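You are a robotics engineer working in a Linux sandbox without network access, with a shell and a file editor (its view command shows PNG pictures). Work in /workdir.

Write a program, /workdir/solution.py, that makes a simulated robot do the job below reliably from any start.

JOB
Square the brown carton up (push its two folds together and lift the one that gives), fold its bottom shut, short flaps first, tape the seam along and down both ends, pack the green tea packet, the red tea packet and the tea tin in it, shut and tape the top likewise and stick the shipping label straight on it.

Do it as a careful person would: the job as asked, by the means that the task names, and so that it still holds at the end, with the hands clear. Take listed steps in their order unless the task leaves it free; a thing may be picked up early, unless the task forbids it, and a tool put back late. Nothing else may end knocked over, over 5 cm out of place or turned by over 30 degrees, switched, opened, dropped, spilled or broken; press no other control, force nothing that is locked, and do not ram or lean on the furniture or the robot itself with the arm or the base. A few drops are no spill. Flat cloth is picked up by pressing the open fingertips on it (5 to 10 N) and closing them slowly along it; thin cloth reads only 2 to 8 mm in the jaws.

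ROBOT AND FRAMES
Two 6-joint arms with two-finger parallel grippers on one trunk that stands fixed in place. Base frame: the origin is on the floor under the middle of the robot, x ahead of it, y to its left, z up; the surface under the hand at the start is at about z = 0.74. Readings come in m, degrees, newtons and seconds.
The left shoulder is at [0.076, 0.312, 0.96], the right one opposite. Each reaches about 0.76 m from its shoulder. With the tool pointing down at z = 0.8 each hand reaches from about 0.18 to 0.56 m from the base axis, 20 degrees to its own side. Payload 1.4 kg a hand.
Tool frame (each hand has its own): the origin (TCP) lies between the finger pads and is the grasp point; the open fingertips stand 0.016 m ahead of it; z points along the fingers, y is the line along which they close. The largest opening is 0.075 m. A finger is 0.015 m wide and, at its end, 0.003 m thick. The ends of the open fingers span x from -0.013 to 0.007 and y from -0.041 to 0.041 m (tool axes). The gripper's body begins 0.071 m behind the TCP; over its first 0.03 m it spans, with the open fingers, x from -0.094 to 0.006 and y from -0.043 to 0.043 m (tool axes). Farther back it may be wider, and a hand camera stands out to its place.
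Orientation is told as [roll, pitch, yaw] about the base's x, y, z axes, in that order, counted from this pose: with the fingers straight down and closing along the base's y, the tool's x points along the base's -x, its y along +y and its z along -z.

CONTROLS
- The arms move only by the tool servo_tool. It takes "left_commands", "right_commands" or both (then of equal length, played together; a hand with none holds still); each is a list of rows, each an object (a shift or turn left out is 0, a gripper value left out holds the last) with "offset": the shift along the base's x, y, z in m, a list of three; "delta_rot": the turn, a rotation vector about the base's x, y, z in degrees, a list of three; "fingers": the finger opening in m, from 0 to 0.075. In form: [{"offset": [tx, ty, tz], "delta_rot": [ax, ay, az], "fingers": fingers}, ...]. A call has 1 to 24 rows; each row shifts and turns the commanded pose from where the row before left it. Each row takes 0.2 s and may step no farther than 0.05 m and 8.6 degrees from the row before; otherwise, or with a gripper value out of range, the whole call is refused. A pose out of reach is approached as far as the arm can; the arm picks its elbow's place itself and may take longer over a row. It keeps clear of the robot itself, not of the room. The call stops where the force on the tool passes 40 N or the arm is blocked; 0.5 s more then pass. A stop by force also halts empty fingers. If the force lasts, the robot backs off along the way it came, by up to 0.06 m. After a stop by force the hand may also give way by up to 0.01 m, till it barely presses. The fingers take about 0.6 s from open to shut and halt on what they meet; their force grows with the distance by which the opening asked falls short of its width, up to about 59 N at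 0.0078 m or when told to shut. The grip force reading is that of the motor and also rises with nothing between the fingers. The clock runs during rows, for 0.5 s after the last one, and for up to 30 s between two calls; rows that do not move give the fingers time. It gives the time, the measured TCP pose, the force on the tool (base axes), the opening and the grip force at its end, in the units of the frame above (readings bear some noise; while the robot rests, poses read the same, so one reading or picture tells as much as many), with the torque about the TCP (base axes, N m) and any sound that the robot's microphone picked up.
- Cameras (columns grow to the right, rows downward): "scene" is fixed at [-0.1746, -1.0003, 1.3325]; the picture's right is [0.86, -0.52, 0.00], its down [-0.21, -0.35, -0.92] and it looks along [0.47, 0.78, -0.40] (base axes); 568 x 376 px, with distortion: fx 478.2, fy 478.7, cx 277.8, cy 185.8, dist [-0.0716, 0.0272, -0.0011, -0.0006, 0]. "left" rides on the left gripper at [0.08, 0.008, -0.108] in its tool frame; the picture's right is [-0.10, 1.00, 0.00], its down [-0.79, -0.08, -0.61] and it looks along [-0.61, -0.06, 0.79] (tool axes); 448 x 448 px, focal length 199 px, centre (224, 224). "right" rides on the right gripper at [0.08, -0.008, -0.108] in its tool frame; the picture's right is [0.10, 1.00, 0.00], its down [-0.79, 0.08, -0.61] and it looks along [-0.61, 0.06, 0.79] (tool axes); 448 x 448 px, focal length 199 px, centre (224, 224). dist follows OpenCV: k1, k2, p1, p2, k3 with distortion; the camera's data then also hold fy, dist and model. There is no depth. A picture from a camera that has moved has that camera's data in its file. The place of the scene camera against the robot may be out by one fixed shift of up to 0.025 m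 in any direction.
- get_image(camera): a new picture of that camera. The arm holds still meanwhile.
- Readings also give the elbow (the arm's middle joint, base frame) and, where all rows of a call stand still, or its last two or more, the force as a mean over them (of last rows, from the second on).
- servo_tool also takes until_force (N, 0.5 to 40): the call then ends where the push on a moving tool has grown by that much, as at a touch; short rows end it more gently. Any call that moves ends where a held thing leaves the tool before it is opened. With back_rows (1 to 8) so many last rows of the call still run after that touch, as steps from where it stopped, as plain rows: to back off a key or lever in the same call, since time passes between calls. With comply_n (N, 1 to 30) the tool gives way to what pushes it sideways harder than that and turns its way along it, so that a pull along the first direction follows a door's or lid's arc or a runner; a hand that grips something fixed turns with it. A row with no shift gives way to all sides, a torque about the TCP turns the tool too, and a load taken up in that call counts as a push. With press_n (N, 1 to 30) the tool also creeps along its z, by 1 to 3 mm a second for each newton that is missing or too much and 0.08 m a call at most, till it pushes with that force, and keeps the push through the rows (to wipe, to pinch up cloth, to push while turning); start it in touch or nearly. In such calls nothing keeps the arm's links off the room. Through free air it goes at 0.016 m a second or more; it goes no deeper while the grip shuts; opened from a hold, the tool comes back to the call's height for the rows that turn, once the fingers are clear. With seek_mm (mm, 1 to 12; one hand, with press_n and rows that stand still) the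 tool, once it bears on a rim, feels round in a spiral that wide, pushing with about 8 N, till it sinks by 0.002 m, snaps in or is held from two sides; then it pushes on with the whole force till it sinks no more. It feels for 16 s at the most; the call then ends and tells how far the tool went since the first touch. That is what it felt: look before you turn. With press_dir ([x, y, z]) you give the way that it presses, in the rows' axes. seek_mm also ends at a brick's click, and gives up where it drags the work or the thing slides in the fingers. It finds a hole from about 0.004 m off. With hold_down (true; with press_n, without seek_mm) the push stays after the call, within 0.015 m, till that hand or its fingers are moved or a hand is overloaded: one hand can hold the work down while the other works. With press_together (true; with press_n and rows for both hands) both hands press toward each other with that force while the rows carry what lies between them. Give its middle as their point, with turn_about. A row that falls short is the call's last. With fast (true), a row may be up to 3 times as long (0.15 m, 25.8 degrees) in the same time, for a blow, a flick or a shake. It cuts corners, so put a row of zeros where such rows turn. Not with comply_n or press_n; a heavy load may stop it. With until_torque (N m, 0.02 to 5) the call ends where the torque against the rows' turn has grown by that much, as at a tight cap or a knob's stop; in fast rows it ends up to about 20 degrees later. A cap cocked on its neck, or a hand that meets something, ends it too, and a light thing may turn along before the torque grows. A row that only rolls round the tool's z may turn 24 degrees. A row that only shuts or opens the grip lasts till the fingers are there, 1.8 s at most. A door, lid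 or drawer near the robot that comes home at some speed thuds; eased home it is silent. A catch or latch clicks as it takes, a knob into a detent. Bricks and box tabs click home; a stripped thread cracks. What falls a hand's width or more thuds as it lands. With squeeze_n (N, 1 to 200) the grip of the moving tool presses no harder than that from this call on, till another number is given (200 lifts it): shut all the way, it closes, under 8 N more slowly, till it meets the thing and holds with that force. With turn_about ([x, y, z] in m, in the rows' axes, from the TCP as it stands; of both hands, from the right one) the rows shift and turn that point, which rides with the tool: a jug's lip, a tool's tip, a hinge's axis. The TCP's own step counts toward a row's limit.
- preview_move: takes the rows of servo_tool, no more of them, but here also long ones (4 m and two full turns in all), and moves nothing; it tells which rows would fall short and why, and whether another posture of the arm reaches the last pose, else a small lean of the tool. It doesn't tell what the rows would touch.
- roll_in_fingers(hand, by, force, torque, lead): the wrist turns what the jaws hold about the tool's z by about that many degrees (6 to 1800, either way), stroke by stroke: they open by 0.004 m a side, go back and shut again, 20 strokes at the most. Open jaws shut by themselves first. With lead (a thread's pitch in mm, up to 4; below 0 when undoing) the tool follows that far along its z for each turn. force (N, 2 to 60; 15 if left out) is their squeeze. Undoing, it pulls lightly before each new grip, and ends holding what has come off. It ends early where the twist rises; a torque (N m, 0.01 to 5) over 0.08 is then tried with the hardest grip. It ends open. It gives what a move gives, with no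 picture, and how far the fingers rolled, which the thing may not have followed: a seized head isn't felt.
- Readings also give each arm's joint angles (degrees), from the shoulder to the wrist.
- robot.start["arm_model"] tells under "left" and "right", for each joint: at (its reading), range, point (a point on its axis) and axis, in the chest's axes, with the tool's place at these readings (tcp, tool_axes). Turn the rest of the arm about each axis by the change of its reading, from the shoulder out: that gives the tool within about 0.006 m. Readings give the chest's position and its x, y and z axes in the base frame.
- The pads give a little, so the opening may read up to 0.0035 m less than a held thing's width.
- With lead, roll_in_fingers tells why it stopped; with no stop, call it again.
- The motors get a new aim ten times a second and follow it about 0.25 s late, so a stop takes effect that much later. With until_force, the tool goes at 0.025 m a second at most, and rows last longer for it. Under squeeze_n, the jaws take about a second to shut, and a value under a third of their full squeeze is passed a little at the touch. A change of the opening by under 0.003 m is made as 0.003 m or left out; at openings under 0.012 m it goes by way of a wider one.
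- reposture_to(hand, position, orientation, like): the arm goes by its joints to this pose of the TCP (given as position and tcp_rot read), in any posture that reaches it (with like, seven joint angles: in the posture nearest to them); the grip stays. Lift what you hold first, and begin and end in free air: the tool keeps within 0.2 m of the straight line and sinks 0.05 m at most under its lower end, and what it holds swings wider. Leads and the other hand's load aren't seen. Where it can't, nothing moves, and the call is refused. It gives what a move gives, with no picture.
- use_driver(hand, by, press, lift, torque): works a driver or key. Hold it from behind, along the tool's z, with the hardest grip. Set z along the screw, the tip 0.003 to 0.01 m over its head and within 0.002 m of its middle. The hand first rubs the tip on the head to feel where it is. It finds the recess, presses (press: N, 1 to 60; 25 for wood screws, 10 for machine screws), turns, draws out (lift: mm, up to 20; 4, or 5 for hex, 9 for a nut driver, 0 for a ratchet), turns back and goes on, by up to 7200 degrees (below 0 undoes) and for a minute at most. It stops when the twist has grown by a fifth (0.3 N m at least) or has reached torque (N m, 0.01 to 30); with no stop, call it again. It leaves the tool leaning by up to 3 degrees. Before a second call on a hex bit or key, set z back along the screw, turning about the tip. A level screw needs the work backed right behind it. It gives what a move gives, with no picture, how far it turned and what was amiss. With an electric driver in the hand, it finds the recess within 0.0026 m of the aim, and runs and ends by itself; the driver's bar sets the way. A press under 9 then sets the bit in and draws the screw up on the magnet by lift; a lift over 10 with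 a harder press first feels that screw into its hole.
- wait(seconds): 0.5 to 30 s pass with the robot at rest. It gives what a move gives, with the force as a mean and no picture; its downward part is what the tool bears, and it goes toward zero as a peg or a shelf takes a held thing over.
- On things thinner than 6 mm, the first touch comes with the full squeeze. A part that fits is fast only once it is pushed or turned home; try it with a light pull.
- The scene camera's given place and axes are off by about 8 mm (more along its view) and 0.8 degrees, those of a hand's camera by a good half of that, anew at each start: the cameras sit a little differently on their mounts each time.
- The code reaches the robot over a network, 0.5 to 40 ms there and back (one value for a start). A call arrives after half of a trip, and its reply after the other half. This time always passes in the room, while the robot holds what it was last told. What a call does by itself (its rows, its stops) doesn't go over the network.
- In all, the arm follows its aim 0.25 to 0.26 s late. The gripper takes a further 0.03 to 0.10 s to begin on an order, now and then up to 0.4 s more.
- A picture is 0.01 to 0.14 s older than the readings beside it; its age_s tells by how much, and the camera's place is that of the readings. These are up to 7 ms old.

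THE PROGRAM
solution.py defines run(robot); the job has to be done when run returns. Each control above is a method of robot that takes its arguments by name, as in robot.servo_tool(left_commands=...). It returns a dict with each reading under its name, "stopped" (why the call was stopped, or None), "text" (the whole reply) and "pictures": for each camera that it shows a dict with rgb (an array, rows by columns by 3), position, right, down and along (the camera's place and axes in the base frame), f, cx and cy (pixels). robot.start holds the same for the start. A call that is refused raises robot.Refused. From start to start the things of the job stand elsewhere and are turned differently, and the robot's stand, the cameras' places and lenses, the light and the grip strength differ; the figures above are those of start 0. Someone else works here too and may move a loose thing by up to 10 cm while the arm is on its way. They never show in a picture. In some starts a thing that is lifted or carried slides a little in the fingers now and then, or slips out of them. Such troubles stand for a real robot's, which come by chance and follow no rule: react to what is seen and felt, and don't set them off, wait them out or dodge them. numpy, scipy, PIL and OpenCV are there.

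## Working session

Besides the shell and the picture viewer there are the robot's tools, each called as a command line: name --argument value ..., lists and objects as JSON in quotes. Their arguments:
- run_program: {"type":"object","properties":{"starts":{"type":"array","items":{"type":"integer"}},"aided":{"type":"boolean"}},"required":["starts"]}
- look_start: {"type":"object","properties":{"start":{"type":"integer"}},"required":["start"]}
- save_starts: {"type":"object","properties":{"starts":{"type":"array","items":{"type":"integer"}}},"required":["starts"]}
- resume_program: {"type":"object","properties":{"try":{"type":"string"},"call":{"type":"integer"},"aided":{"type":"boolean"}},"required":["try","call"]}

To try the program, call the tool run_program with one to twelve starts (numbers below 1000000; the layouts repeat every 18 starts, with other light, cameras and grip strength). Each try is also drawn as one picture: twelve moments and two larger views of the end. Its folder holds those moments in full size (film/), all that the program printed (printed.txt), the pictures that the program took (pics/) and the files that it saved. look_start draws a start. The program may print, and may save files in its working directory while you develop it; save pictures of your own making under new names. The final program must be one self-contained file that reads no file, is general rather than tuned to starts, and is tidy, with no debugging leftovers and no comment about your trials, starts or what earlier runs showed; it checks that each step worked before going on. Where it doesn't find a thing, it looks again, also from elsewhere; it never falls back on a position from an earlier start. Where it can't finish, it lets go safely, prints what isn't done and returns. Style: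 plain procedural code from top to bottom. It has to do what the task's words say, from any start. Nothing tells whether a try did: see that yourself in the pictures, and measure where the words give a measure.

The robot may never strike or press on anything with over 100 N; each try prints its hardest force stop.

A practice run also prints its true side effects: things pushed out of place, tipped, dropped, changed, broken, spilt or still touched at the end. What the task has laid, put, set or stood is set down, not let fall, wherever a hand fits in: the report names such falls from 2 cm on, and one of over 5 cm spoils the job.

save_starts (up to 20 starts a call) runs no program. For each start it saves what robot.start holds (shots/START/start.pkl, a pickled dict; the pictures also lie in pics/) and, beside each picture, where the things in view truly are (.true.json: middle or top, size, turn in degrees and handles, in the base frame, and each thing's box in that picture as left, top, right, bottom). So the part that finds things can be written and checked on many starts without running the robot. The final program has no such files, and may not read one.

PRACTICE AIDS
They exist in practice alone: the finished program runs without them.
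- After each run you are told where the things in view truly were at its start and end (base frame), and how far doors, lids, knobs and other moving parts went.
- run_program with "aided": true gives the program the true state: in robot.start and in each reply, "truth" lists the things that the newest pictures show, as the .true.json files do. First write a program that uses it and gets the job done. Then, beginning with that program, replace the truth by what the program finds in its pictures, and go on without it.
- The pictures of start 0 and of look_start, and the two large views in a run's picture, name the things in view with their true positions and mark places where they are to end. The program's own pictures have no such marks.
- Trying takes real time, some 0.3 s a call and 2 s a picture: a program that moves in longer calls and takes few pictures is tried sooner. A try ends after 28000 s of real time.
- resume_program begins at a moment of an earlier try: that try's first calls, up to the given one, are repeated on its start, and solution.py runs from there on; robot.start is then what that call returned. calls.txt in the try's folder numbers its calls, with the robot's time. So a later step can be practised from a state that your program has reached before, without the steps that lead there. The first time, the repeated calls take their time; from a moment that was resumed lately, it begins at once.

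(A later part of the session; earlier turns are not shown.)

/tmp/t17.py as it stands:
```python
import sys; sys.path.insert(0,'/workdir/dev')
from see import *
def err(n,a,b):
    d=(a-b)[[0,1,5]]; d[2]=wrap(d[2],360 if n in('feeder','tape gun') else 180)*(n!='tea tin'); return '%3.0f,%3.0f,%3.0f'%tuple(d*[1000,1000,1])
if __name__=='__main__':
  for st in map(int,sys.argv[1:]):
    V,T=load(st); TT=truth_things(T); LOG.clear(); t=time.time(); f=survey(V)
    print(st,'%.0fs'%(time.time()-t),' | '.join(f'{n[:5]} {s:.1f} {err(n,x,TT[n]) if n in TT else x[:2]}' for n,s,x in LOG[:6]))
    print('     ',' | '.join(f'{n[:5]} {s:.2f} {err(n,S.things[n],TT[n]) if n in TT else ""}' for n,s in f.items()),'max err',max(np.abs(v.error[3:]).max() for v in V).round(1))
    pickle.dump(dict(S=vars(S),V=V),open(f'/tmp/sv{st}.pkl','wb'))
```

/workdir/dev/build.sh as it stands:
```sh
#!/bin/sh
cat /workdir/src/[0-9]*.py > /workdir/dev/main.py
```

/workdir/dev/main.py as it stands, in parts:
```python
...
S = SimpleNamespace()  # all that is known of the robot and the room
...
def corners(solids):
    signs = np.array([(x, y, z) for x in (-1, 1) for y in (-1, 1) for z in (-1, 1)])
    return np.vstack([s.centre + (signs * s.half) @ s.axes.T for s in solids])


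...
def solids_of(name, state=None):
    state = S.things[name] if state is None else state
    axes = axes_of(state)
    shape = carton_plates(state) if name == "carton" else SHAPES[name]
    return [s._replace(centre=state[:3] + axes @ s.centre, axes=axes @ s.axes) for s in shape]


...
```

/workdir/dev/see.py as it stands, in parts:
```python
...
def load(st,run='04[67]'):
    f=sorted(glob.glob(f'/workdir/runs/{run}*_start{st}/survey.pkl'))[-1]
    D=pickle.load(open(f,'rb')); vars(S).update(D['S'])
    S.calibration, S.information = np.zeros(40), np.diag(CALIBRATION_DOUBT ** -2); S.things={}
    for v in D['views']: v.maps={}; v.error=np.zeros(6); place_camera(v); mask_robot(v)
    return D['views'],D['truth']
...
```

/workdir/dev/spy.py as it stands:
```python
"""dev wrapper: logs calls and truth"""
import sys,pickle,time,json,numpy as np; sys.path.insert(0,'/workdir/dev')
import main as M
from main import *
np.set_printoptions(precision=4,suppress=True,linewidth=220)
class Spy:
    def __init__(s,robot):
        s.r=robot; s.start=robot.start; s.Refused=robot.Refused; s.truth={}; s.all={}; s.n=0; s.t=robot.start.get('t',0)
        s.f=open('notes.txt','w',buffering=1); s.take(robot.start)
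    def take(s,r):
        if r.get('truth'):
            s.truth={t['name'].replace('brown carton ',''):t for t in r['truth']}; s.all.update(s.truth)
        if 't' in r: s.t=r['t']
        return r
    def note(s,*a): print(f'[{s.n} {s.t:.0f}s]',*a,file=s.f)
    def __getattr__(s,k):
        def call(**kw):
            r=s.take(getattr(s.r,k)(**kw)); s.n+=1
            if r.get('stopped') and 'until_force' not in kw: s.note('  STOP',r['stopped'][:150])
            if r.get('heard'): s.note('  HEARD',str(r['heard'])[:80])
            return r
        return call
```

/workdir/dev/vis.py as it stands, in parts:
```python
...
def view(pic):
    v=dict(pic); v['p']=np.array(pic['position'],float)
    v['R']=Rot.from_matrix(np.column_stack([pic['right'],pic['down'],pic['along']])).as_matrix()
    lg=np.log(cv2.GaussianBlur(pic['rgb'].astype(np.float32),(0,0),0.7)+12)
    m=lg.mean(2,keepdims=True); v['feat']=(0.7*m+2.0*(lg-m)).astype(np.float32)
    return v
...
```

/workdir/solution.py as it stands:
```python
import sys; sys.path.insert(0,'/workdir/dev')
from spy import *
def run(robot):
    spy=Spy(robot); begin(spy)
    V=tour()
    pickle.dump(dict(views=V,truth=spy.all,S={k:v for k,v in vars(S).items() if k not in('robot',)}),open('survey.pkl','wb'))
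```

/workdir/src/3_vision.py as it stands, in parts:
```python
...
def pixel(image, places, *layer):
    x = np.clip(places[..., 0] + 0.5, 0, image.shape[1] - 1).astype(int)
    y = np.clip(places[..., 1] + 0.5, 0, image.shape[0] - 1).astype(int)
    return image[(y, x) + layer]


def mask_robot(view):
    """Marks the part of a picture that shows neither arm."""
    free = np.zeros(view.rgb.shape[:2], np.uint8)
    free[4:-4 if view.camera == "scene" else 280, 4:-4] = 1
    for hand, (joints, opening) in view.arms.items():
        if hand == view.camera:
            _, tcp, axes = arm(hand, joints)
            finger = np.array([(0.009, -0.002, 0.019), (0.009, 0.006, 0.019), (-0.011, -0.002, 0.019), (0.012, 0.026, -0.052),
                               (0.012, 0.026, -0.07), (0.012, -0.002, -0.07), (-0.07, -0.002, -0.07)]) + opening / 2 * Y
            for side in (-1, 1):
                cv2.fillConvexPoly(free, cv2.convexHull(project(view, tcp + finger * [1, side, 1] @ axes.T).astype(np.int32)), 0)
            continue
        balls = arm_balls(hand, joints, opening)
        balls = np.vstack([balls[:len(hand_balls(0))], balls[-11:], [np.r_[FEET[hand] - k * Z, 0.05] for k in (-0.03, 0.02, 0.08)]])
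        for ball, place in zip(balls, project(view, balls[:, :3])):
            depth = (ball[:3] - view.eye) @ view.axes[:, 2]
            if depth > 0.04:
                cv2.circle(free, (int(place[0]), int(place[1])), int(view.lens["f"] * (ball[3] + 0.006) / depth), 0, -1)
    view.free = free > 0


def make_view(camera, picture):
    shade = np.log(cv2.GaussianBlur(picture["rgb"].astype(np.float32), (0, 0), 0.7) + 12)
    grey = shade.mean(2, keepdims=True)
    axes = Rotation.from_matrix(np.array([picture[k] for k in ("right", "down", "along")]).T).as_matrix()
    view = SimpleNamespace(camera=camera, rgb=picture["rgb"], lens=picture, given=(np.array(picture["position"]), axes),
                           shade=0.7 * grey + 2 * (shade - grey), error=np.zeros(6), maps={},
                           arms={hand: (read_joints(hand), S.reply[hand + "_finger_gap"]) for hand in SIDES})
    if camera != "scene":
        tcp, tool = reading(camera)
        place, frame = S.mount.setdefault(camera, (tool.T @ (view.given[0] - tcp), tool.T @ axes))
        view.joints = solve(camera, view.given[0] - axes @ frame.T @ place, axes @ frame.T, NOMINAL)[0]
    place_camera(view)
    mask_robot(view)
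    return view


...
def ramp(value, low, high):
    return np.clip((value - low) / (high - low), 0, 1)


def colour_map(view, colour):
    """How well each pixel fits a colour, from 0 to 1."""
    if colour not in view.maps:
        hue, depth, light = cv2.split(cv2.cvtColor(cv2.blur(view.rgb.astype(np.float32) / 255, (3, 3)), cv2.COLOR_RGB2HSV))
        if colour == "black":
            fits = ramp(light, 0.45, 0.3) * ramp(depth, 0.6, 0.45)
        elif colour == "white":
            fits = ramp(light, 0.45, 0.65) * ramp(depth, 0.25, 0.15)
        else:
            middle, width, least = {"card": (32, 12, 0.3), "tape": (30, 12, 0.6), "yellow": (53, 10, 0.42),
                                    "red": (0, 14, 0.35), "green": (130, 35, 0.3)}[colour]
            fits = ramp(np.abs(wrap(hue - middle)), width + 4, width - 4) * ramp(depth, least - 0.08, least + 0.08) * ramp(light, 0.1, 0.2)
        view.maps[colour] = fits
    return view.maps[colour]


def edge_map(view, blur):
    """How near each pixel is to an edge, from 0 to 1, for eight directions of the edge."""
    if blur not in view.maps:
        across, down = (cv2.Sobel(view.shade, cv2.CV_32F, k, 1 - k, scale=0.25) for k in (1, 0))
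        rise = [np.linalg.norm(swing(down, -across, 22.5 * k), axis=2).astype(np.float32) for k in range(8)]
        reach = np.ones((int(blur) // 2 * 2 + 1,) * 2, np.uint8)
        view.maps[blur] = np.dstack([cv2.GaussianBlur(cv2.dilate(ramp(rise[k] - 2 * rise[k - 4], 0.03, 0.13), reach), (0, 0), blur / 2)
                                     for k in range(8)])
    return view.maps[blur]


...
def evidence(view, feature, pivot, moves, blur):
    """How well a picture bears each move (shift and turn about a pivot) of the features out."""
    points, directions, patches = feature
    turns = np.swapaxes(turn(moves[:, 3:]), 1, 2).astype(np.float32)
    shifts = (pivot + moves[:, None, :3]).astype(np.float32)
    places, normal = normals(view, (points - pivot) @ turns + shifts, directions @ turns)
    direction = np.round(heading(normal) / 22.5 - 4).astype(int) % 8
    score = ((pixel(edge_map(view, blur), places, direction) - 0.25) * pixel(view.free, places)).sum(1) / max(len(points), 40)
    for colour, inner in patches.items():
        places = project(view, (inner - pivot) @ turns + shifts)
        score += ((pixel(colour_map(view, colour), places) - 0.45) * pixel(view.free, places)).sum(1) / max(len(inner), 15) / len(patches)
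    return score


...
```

View /workdir/pics/a.png

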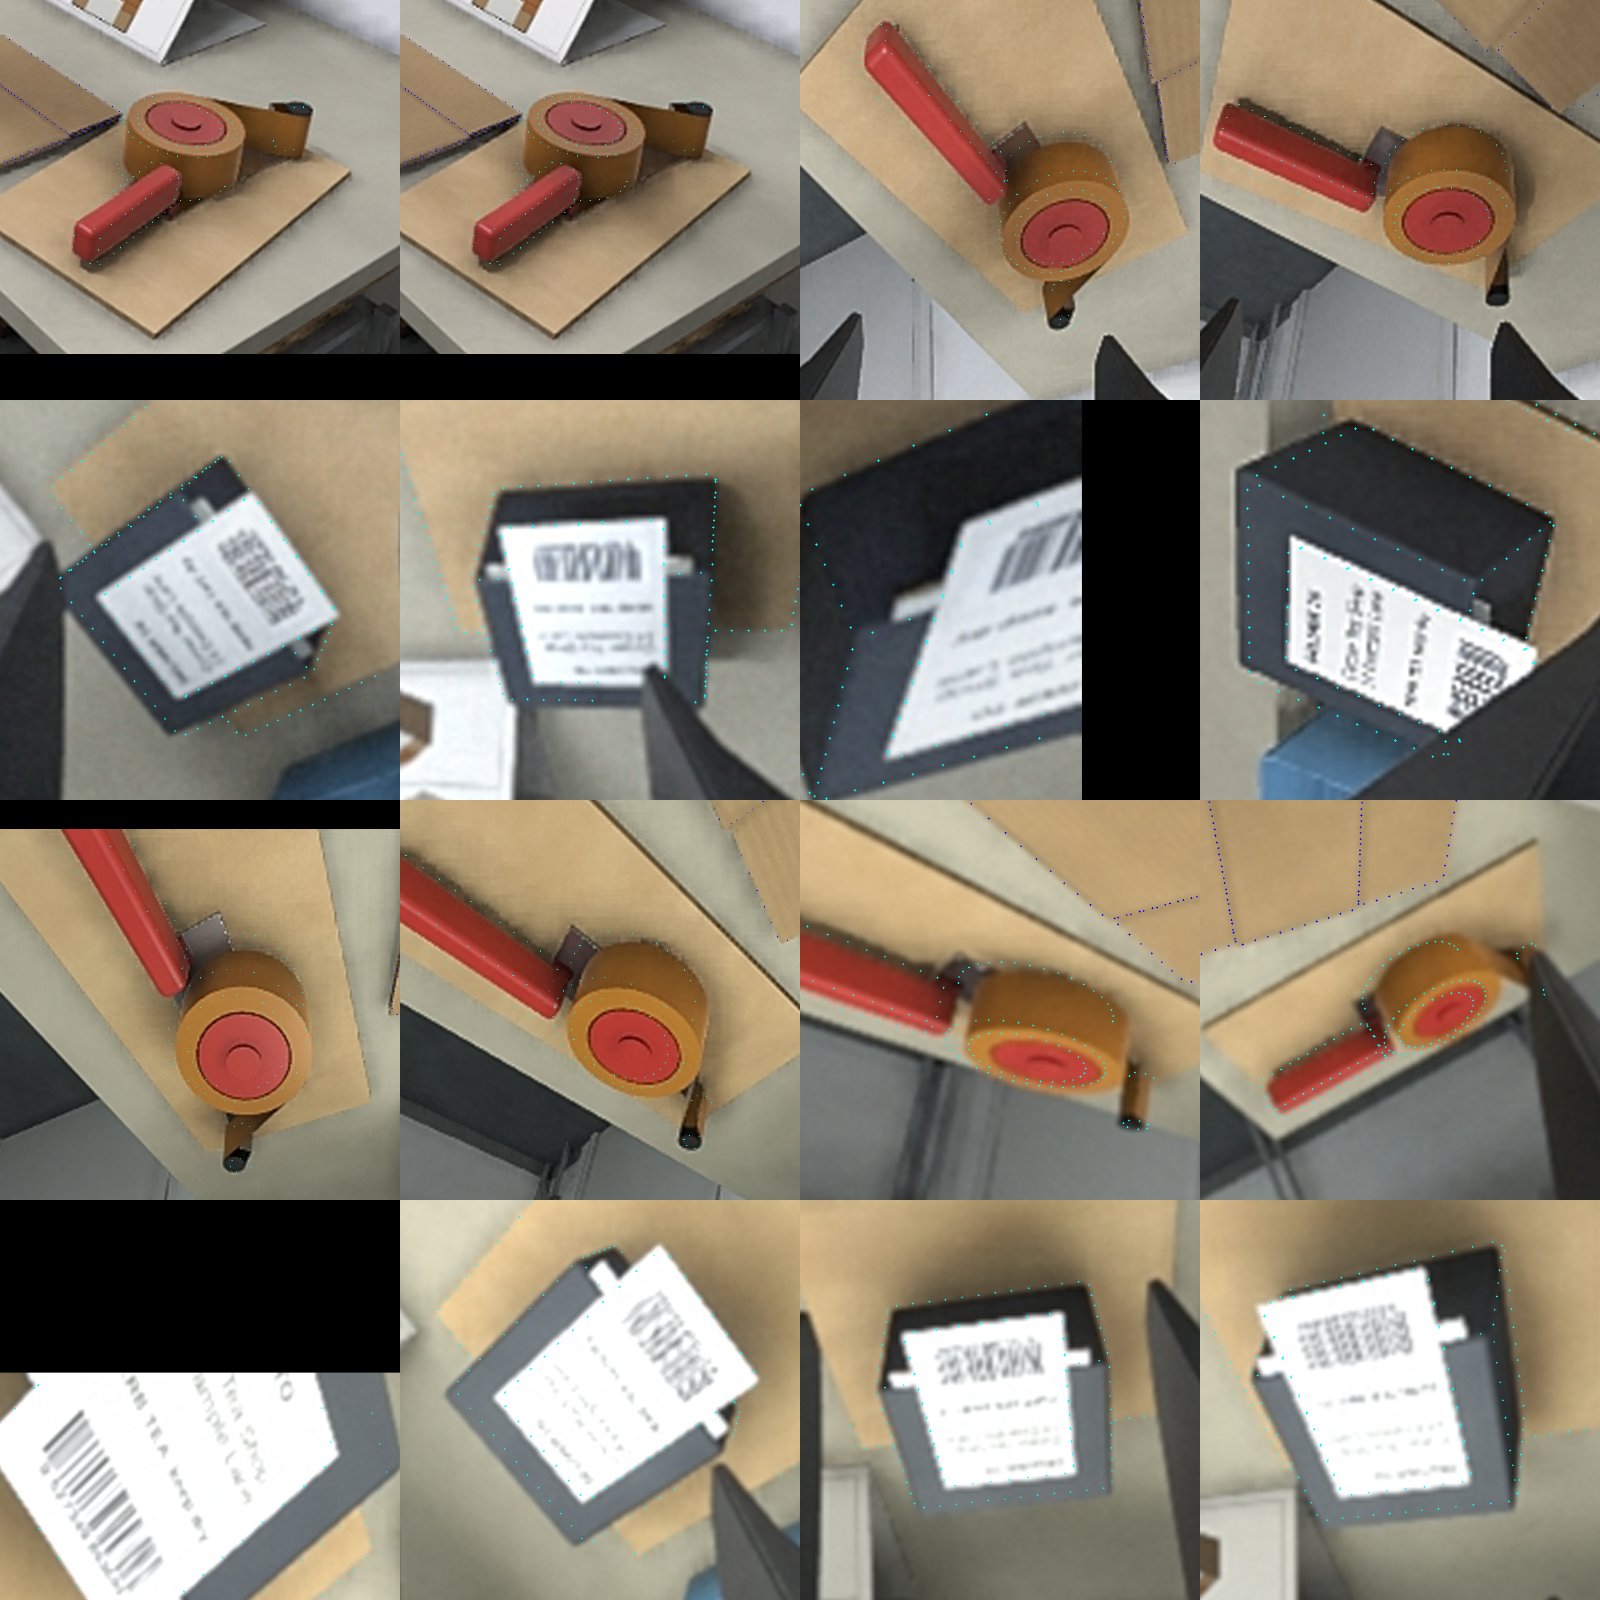

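```bash
cd /workdir; free -m; cat /sys/fs/cgroup/memory.max 2>/dev/null; python3 - <<'E'
p='src/3_vision.py'; s=open(p).read()
s=s.replace('''"""How near each pixel is to an edge, from 0 to 1, for eight directions of the edge."""''','''"""How near each pixel is to an edge, from 0 to 255, for eight directions of the edge."""''')
s=s.replace('''        view.maps[blur] = np.dstack([cv2.GaussianBlur(cv2.dilate(ramp(rise[k] - 2 * rise[k - 4], 0.03, 0.13), reach), (0, 0), blur / 2)
                                     for k in range(8)])''','''        edges = [(255 * ramp(rise[k] - 2 * rise[k - 4], 0.03, 0.13)).astype(np.uint8) for k in range(8)]
        view.maps[blur] = np.dstack([cv2.GaussianBlur(cv2.dilate(edge, reach), (0, 0), blur / 2) for edge in edges])''')
s=s.replace("pixel(edge_map(view, blur), places, direction) - 0.25","pixel(edge_map(view, blur), places, direction) / 255 - 0.25")
s=s.replace("view.maps[colour] = fits","view.maps[colour] = fits.astype(np.float16)")
s=s.replace('''    shade = np.log(cv2.GaussianBlur(picture["rgb"].astype(np.float32), (0, 0), 0.7) + 12)''','''    rgb = picture["rgb"] if camera == "scene" else picture["rgb"][:290]
    shade = np.log(cv2.GaussianBlur(rgb.astype(np.float32), (0, 0), 0.7) + 12)''').replace('rgb=picture["rgb"], lens','rgb=rgb, lens').replace('free[4:-4 if view.camera == "scene" else 280, 4:-4] = 1','free[4:-4, 4:-4] = 1')
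open(p,'w').write(s)
p='dev/see.py'; s=open(p).read()
s=s.replace("v.maps={}; v.error","v.rgb,v.shade=[a if v.camera=='scene' else a[:290] for a in (v.rgb,v.shade)]; v.maps={}; v.error")
open(p,'w').write(s)
p='/tmp/t17.py'; s=open(p).read()
s=s.replace("    pickle.dump","    for v in V: v.maps={}\n    pickle.dump")
open(p,'w').write(s)
E
rm /tmp/sv*.pkl; dev/build.sh; export OMP_NUM_THREADS=1 OPENBLAS_NUM_THREADS=1; python3 /tmp/t17.py 0 1 2 3 4 5 6 7 > /tmp/a.txt & python3 /tmp/t17.py 8 9 10 11 12 13 14 15 > /tmp/b.txt; wait; cat /tmp/a.txt /tmp/b.txt | grep "max err" | cut -c1-100 | head -4; python3 /tmp/t16.py
```

```text
               total        used        free      shared  buff/cache   available
Mem:            3984         273        3797          13          75        3711
Swap:              0           0           0
      carto 0.47  -6,  1, -0 | feede 0.66  -6, -1,  0 | red t 0.61  -6, -0, -0 | tape  0.63  -1,  4,
      carto 0.46  -1, -4, -1 | feede 0.64   3, -5, -1 | red t 0.62   3, -3, -1 | tape  0.59   4, -0,
      carto 0.44   6, -1, -0 | feede 0.60   6, -3, -0 | red t 0.59   6, -2, -0 | tape  0.58  12,  3,
      carto 0.48  -4,  5,  1 | feede 0.69  -7,  6,  0 | red t 0.64  -6,  4,  1 | tape  0.57   9, 13,
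[ 61.5869  10.3887   8.8735  44.49   122.1359  24.5141   6.6314  53.3187  53.42    54.7628  36.9918 232.6215 -34.2924  53.4766   9.5731]
[ 61.795   10.1363   7.7717  44.3247 122.2369  24.572    6.8334  53.402   53.5399  54.8257  36.9563 230.7935 -35.188   53.4036   9.7241]
[ 61.8508  10.0401   6.8229  44.2246 122.3237  24.6389   6.9439  53.4416  53.5872  54.8562  36.9168 229.8731 -35.6774  53.3265  10.0893]
[ 61.9192   9.9749   6.1947  44.1315 122.4173  24.713    6.9811  53.4547  53.6117  54.8827  36.8786 228.9167 -35.9669  53.4145  10.4364]
[ 62.0295   9.9306   5.7491  44.0213 122.5093  24.7789   6.9982  53.4573  53.6257  54.8974  36.8382 228.319  -36.1868  53.496   10.7015]
[ 0.4078 -0.5331  0.748   0.      0.      8.6992] [ 0.0843  0.0248 -0.008   0.      0.     -0.3792]
[ 0.3459 -0.6102  0.748   0.      0.     -1.2436] [ 0.0871  0.0092 -0.008   0.      0.     -0.4063]
[ 0.3619 -0.4963  0.748   0.      0.     -2.0657] [ 0.0878  0.0085 -0.008   0.      0.     -0.3821]
[ 0.3586 -0.619   0.748   0.      0.      4.8799] [ 0.0863  0.0192 -0.008   0.      0.     -0.32  ]
[ 0.5057 -0.7183  0.748   0.      0.      1.4025] [ 0.0871  0.014  -0.008   0.      0.     -0.1336]
[ 0.422  -0.5164  0.748   0.      0.      4.1909] [ 0.0862  0.0182 -0.008   0.      0.     -0.4034]
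[ 0.3537 -0.6477  0.748   0.      0.     -0.7383] [ 0.0889  0.0102 -0.008   0.      0.     -0.1744]
[ 0.2959 -0.5628  0.748   0.      0.      0.4944] [ 0.087   0.0123 -0.008   0.      0.     -0.4245]
[ 0.4029 -0.5221  0.748   0.      0.      2.4709]
[ 0.4577 -0.6276  0.748   0.      0.      7.7839]
[ 0.3358 -0.5668  0.748   0.      0.     -4.7196]
[ 0.4587 -0.5572  0.748   0.      0.     -2.0865]
[ 0.3661 -0.6055  0.748   0.      0.      0.4843]
[ 0.3114 -0.6171  0.748   0.      0.      0.528 ]
[ 0.4469 -0.5572  0.748   0.      0.     -2.3925]
[ 0.3613 -0.5772  0.748   0.      0.      5.7175]
```

View /workdir/pics/a.png

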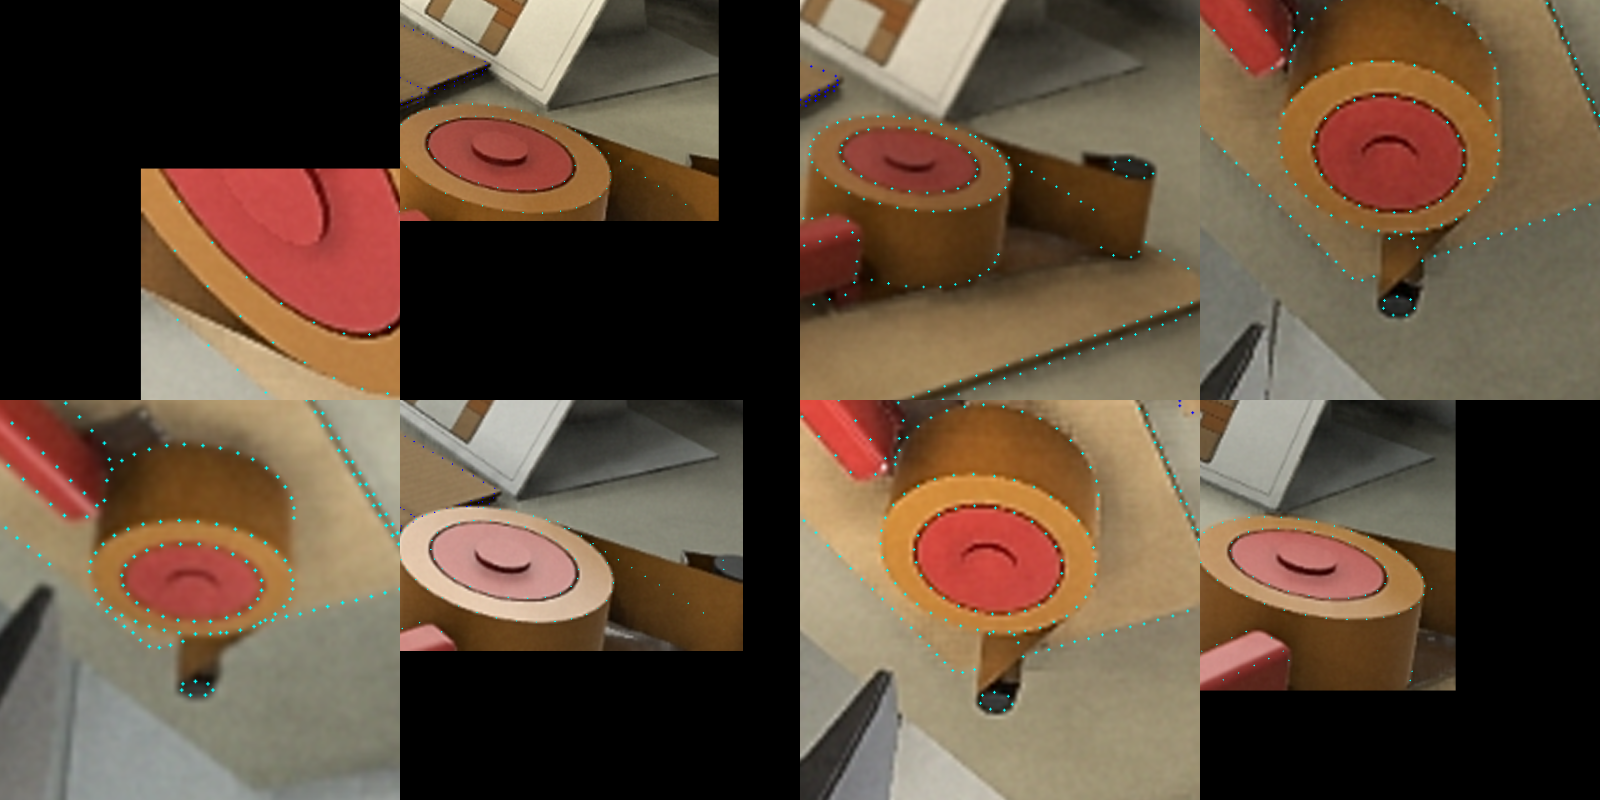

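```bash
cd /workdir; cat > /tmp/t18.py <<'E'
import sys; sys.path.insert(0,'/workdir/dev')
from see import *
for st in range(16):
    vars(S).update(pickle.load(open(f'/tmp/sv{st}.pkl','rb'))['S'])
    t,g=corners(solids_of('tea board')),corners(solids_of('gun board')); b=np.vstack([t,g])
    print(st,'near %.3f far %.3f tea edge %.3f gun edge %.3f width %.3f'%(b[:,0].min(),b[:,0].max(),t[:,1].min(),g[:,1].max(),t[:,1].min()-g[:,1].max()),S.things['carton'][[0,1,5]].round(3))
E
python3 /tmp/t18.py; grep -l "pinch" runs/*/notes.txt | tail -3; f=$(grep -l "shifted" $(grep -l "pinch " runs/*/notes.txt) | tail -1); echo $f; cut -c1-230 $f | head -48; tail -5 $(dirname $f)/solution.py
```

```text
0 near 0.305 far 0.670 tea edge 0.049 gun edge -0.385 width 0.435 [ 0.422 -0.215 88.858]
1 near 0.265 far 0.617 tea edge -0.052 gun edge -0.496 width 0.444 [  0.446  -0.271 103.405]
2 near 0.281 far 0.619 tea edge 0.052 gun edge -0.381 width 0.433 [  0.426  -0.163 105.048]
3 near 0.272 far 0.617 tea edge -0.041 gun edge -0.484 width 0.443 [ 0.404 -0.269 98.637]
4 near 0.405 far 0.760 tea edge -0.152 gun edge -0.601 width 0.449 [ 0.527 -0.356 77.692]
5 near 0.318 far 0.679 tea edge 0.042 gun edge -0.388 width 0.429 [ 0.506 -0.192 96.893]
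6 near 0.258 far 0.609 tea edge -0.101 gun edge -0.535 width 0.434 [ 0.375 -0.326 81.357]
7 near 0.217 far 0.555 tea edge 0.004 gun edge -0.450 width 0.454 [ 0.393 -0.217 72.117]
8 near 0.322 far 0.665 tea edge 0.042 gun edge -0.401 width 0.443 [ 0.431 -0.21  83.729]
9 near 0.350 far 0.718 tea edge -0.084 gun edge -0.485 width 0.401 [ 0.508 -0.295 94.72 ]
10 near 0.246 far 0.597 tea edge -0.021 gun edge -0.450 width 0.428 [ 0.426 -0.225 73.613]
11 near 0.349 far 0.715 tea edge -0.003 gun edge -0.443 width 0.440 [ 0.508 -0.214 95.543]
12 near 0.246 far 0.619 tea edge -0.050 gun edge -0.492 width 0.442 [ 0.448 -0.278 96.347]
13 near 0.232 far 0.567 tea edge -0.046 gun edge -0.504 width 0.458 [ 0.379 -0.27  89.805]
14 near 0.364 far 0.706 tea edge -0.016 gun edge -0.440 width 0.424 [ 0.532 -0.217 93.287]
15 near 0.249 far 0.620 tea edge 0.002 gun edge -0.443 width 0.444 [  0.43   -0.24  101.403]
runs/020_start0/notes.txt
runs/021_start0/notes.txt
runs/022_start0/notes.txt
dirname: missing operand
Try 'dirname --help' for more information.
tail: cannot open '/solution.py' for reading: No such file or directory
```

```bash
cd /workdir; for r in 020 021 022; do echo == $r; tail -4 runs/${r}_start0/solution.py | cut -c1-200; done; cut -c1-200 runs/022_start0/notes.txt | head -24; for r in 025 030 034; do echo == $r; tail -5 runs/${r}_start0*/solution.py | cut -c1-250; done
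```

```text
== 020
    init(robot)
    crease(np.array([0.4296,-0.0128,0.7454])-0.016*rot([-35,-8,15])[:,2],rot([-35,-8,15]))
    note('TUMBLE')
    tumble((0.128,0.128,0.078,0.078),(0,0.03),(0.44,-0.18),skew=0.005)
== 021
    init(robot)
    hands()
    move(left=[rel('left',[0,0,0.1]),rel('left',[0,0.03,0.18])]); hands()
    tumble((0.128,0.128,0.078,0.078),(0,0.03),(0.44,-0.18),skew=0.005)
== 022
def run(robot):
    init(robot)
    move(left=[rel('left',[0,0,0.1]),rel('left',[0,0.03,0.18])],right=rel('right',[0,0,0.03])); hands()
    tumble((0.128,0.128,0.078,0.078),(-0.033,0.0),(0.42,-0.18),skew=0.004,ph=(35,70))
[0] resumed None
[1]  l tip=[0.4357 0.0019 0.9862] r=[-28  -9  15] F=[ 0  0 -2] r tip=[ 0.4383 -0.2411  0.9448] r=[  5 -14  -9] F=[-1  0 -1]
[5] beside l tip=[ 0.4063 -0.1287  0.8192] r=[-37 -56   3] F=[-1  3  3] r tip=[ 0.4177 -0.3853  0.8231] r=[ 33 -56   4] F=[0 0 1]
[6] pinched l tip=[ 0.4124 -0.152   0.8296] r=[-38 -56   4] F=[-2 10  4] r tip=[ 0.4198 -0.3632  0.8234] r=[ 35 -56   3] F=[-2 -7  0]
[6]  box [ 0.446 -0.252  0.819] a [-0.04  1.    0.  ] up [ 1.    0.04 -0.  ]  th 91.7
[7] turned l tip=[ 0.4243 -0.076   0.9386] r=[-36 -20  -2] F=[-5  7 -1] r tip=[ 0.4297 -0.2887  0.9365] r=[ 36 -22  -2] F=[-4 -4 -2]
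[7]  box [ 0.426 -0.179  0.905] a [0. 1. 0.] up [ 0.16  0.   -0.99]  th 88.1
[9] down l tip=[ 0.4212 -0.0747  0.9067] r=[-35 -19  -2] F=[0 4 1] r tip=[ 0.428  -0.2872  0.9058] r=[ 36 -20  -2] F=[ 0 -4  1]
[9]  box [ 0.421 -0.178  0.874] a [-0.  1. -0.] up [ 0.09 -0.   -1.  ] ftf=1 th 88.1
[11] let go box [ 0.421 -0.18   0.866] a [-0.01  1.    0.  ] up [-0.  0. -1.] ftf=1 th 87.9
[13]  box [ 0.421 -0.18   0.866] a [-0.01  1.    0.  ] up [-0.  0. -1.]  th 87.9
== 025
    for t in (0,45,90):
        n=-a*np.cos(np.radians(t))+Z*np.sin(np.radians(t)); move(right=gun_to(K+0.012*n,psi,80,-6*n),v=0.005); note(t,gunstate()); boxnote()
    for k in (1,2,3):
        move(right=gun_to(K+0.012*Z+0.025*k*a,psi,75,-6*Z),v=0.008); note(gunstate()); boxnote(); pic('scene')
    pic('left')
== 030
        R0_=pose('right')[1]
        def tl(): return f"tilt={G.truth['red tape gun']['tilt']} z={G.truth['red tape gun']['centre'][2]} tcpz={pose('right')[0][2]} arm={np.degrees(Rot.from_matrix(pose('right')[1]@R0_.T).magnitude()):.1f} F={force('right')} M={G.last['right_wrist_
        move(right=rel('right',[0,0,0.05]),v=0.01); note(tl()); pause(4); note(tl())
        move(right=[rel('right',[0,0,0.03]),rel('right',[0,0,0]),rel('right',[0,0,0.03]),rel('right',[0,0,0])],v=0.03); note(tl()); pic('scene')
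        move(right=rel('right',[0,0,-0.05]),v=0.01); move(right=(None,None,0.075)); move(right=rel('right',[0,0,0.06])); pic('right')
== 034
    for al in (30,40,50,60):
        move(right=gun_to(c+0.116*a-0.005*Z,psi,al),v=0.008,w=4); st(al)
    pic('scene')
    move(right=gun_to(c+0.16*a+0.0*Z,psi,55),v=0.008,w=4); st('away')
    pic('scene')
```

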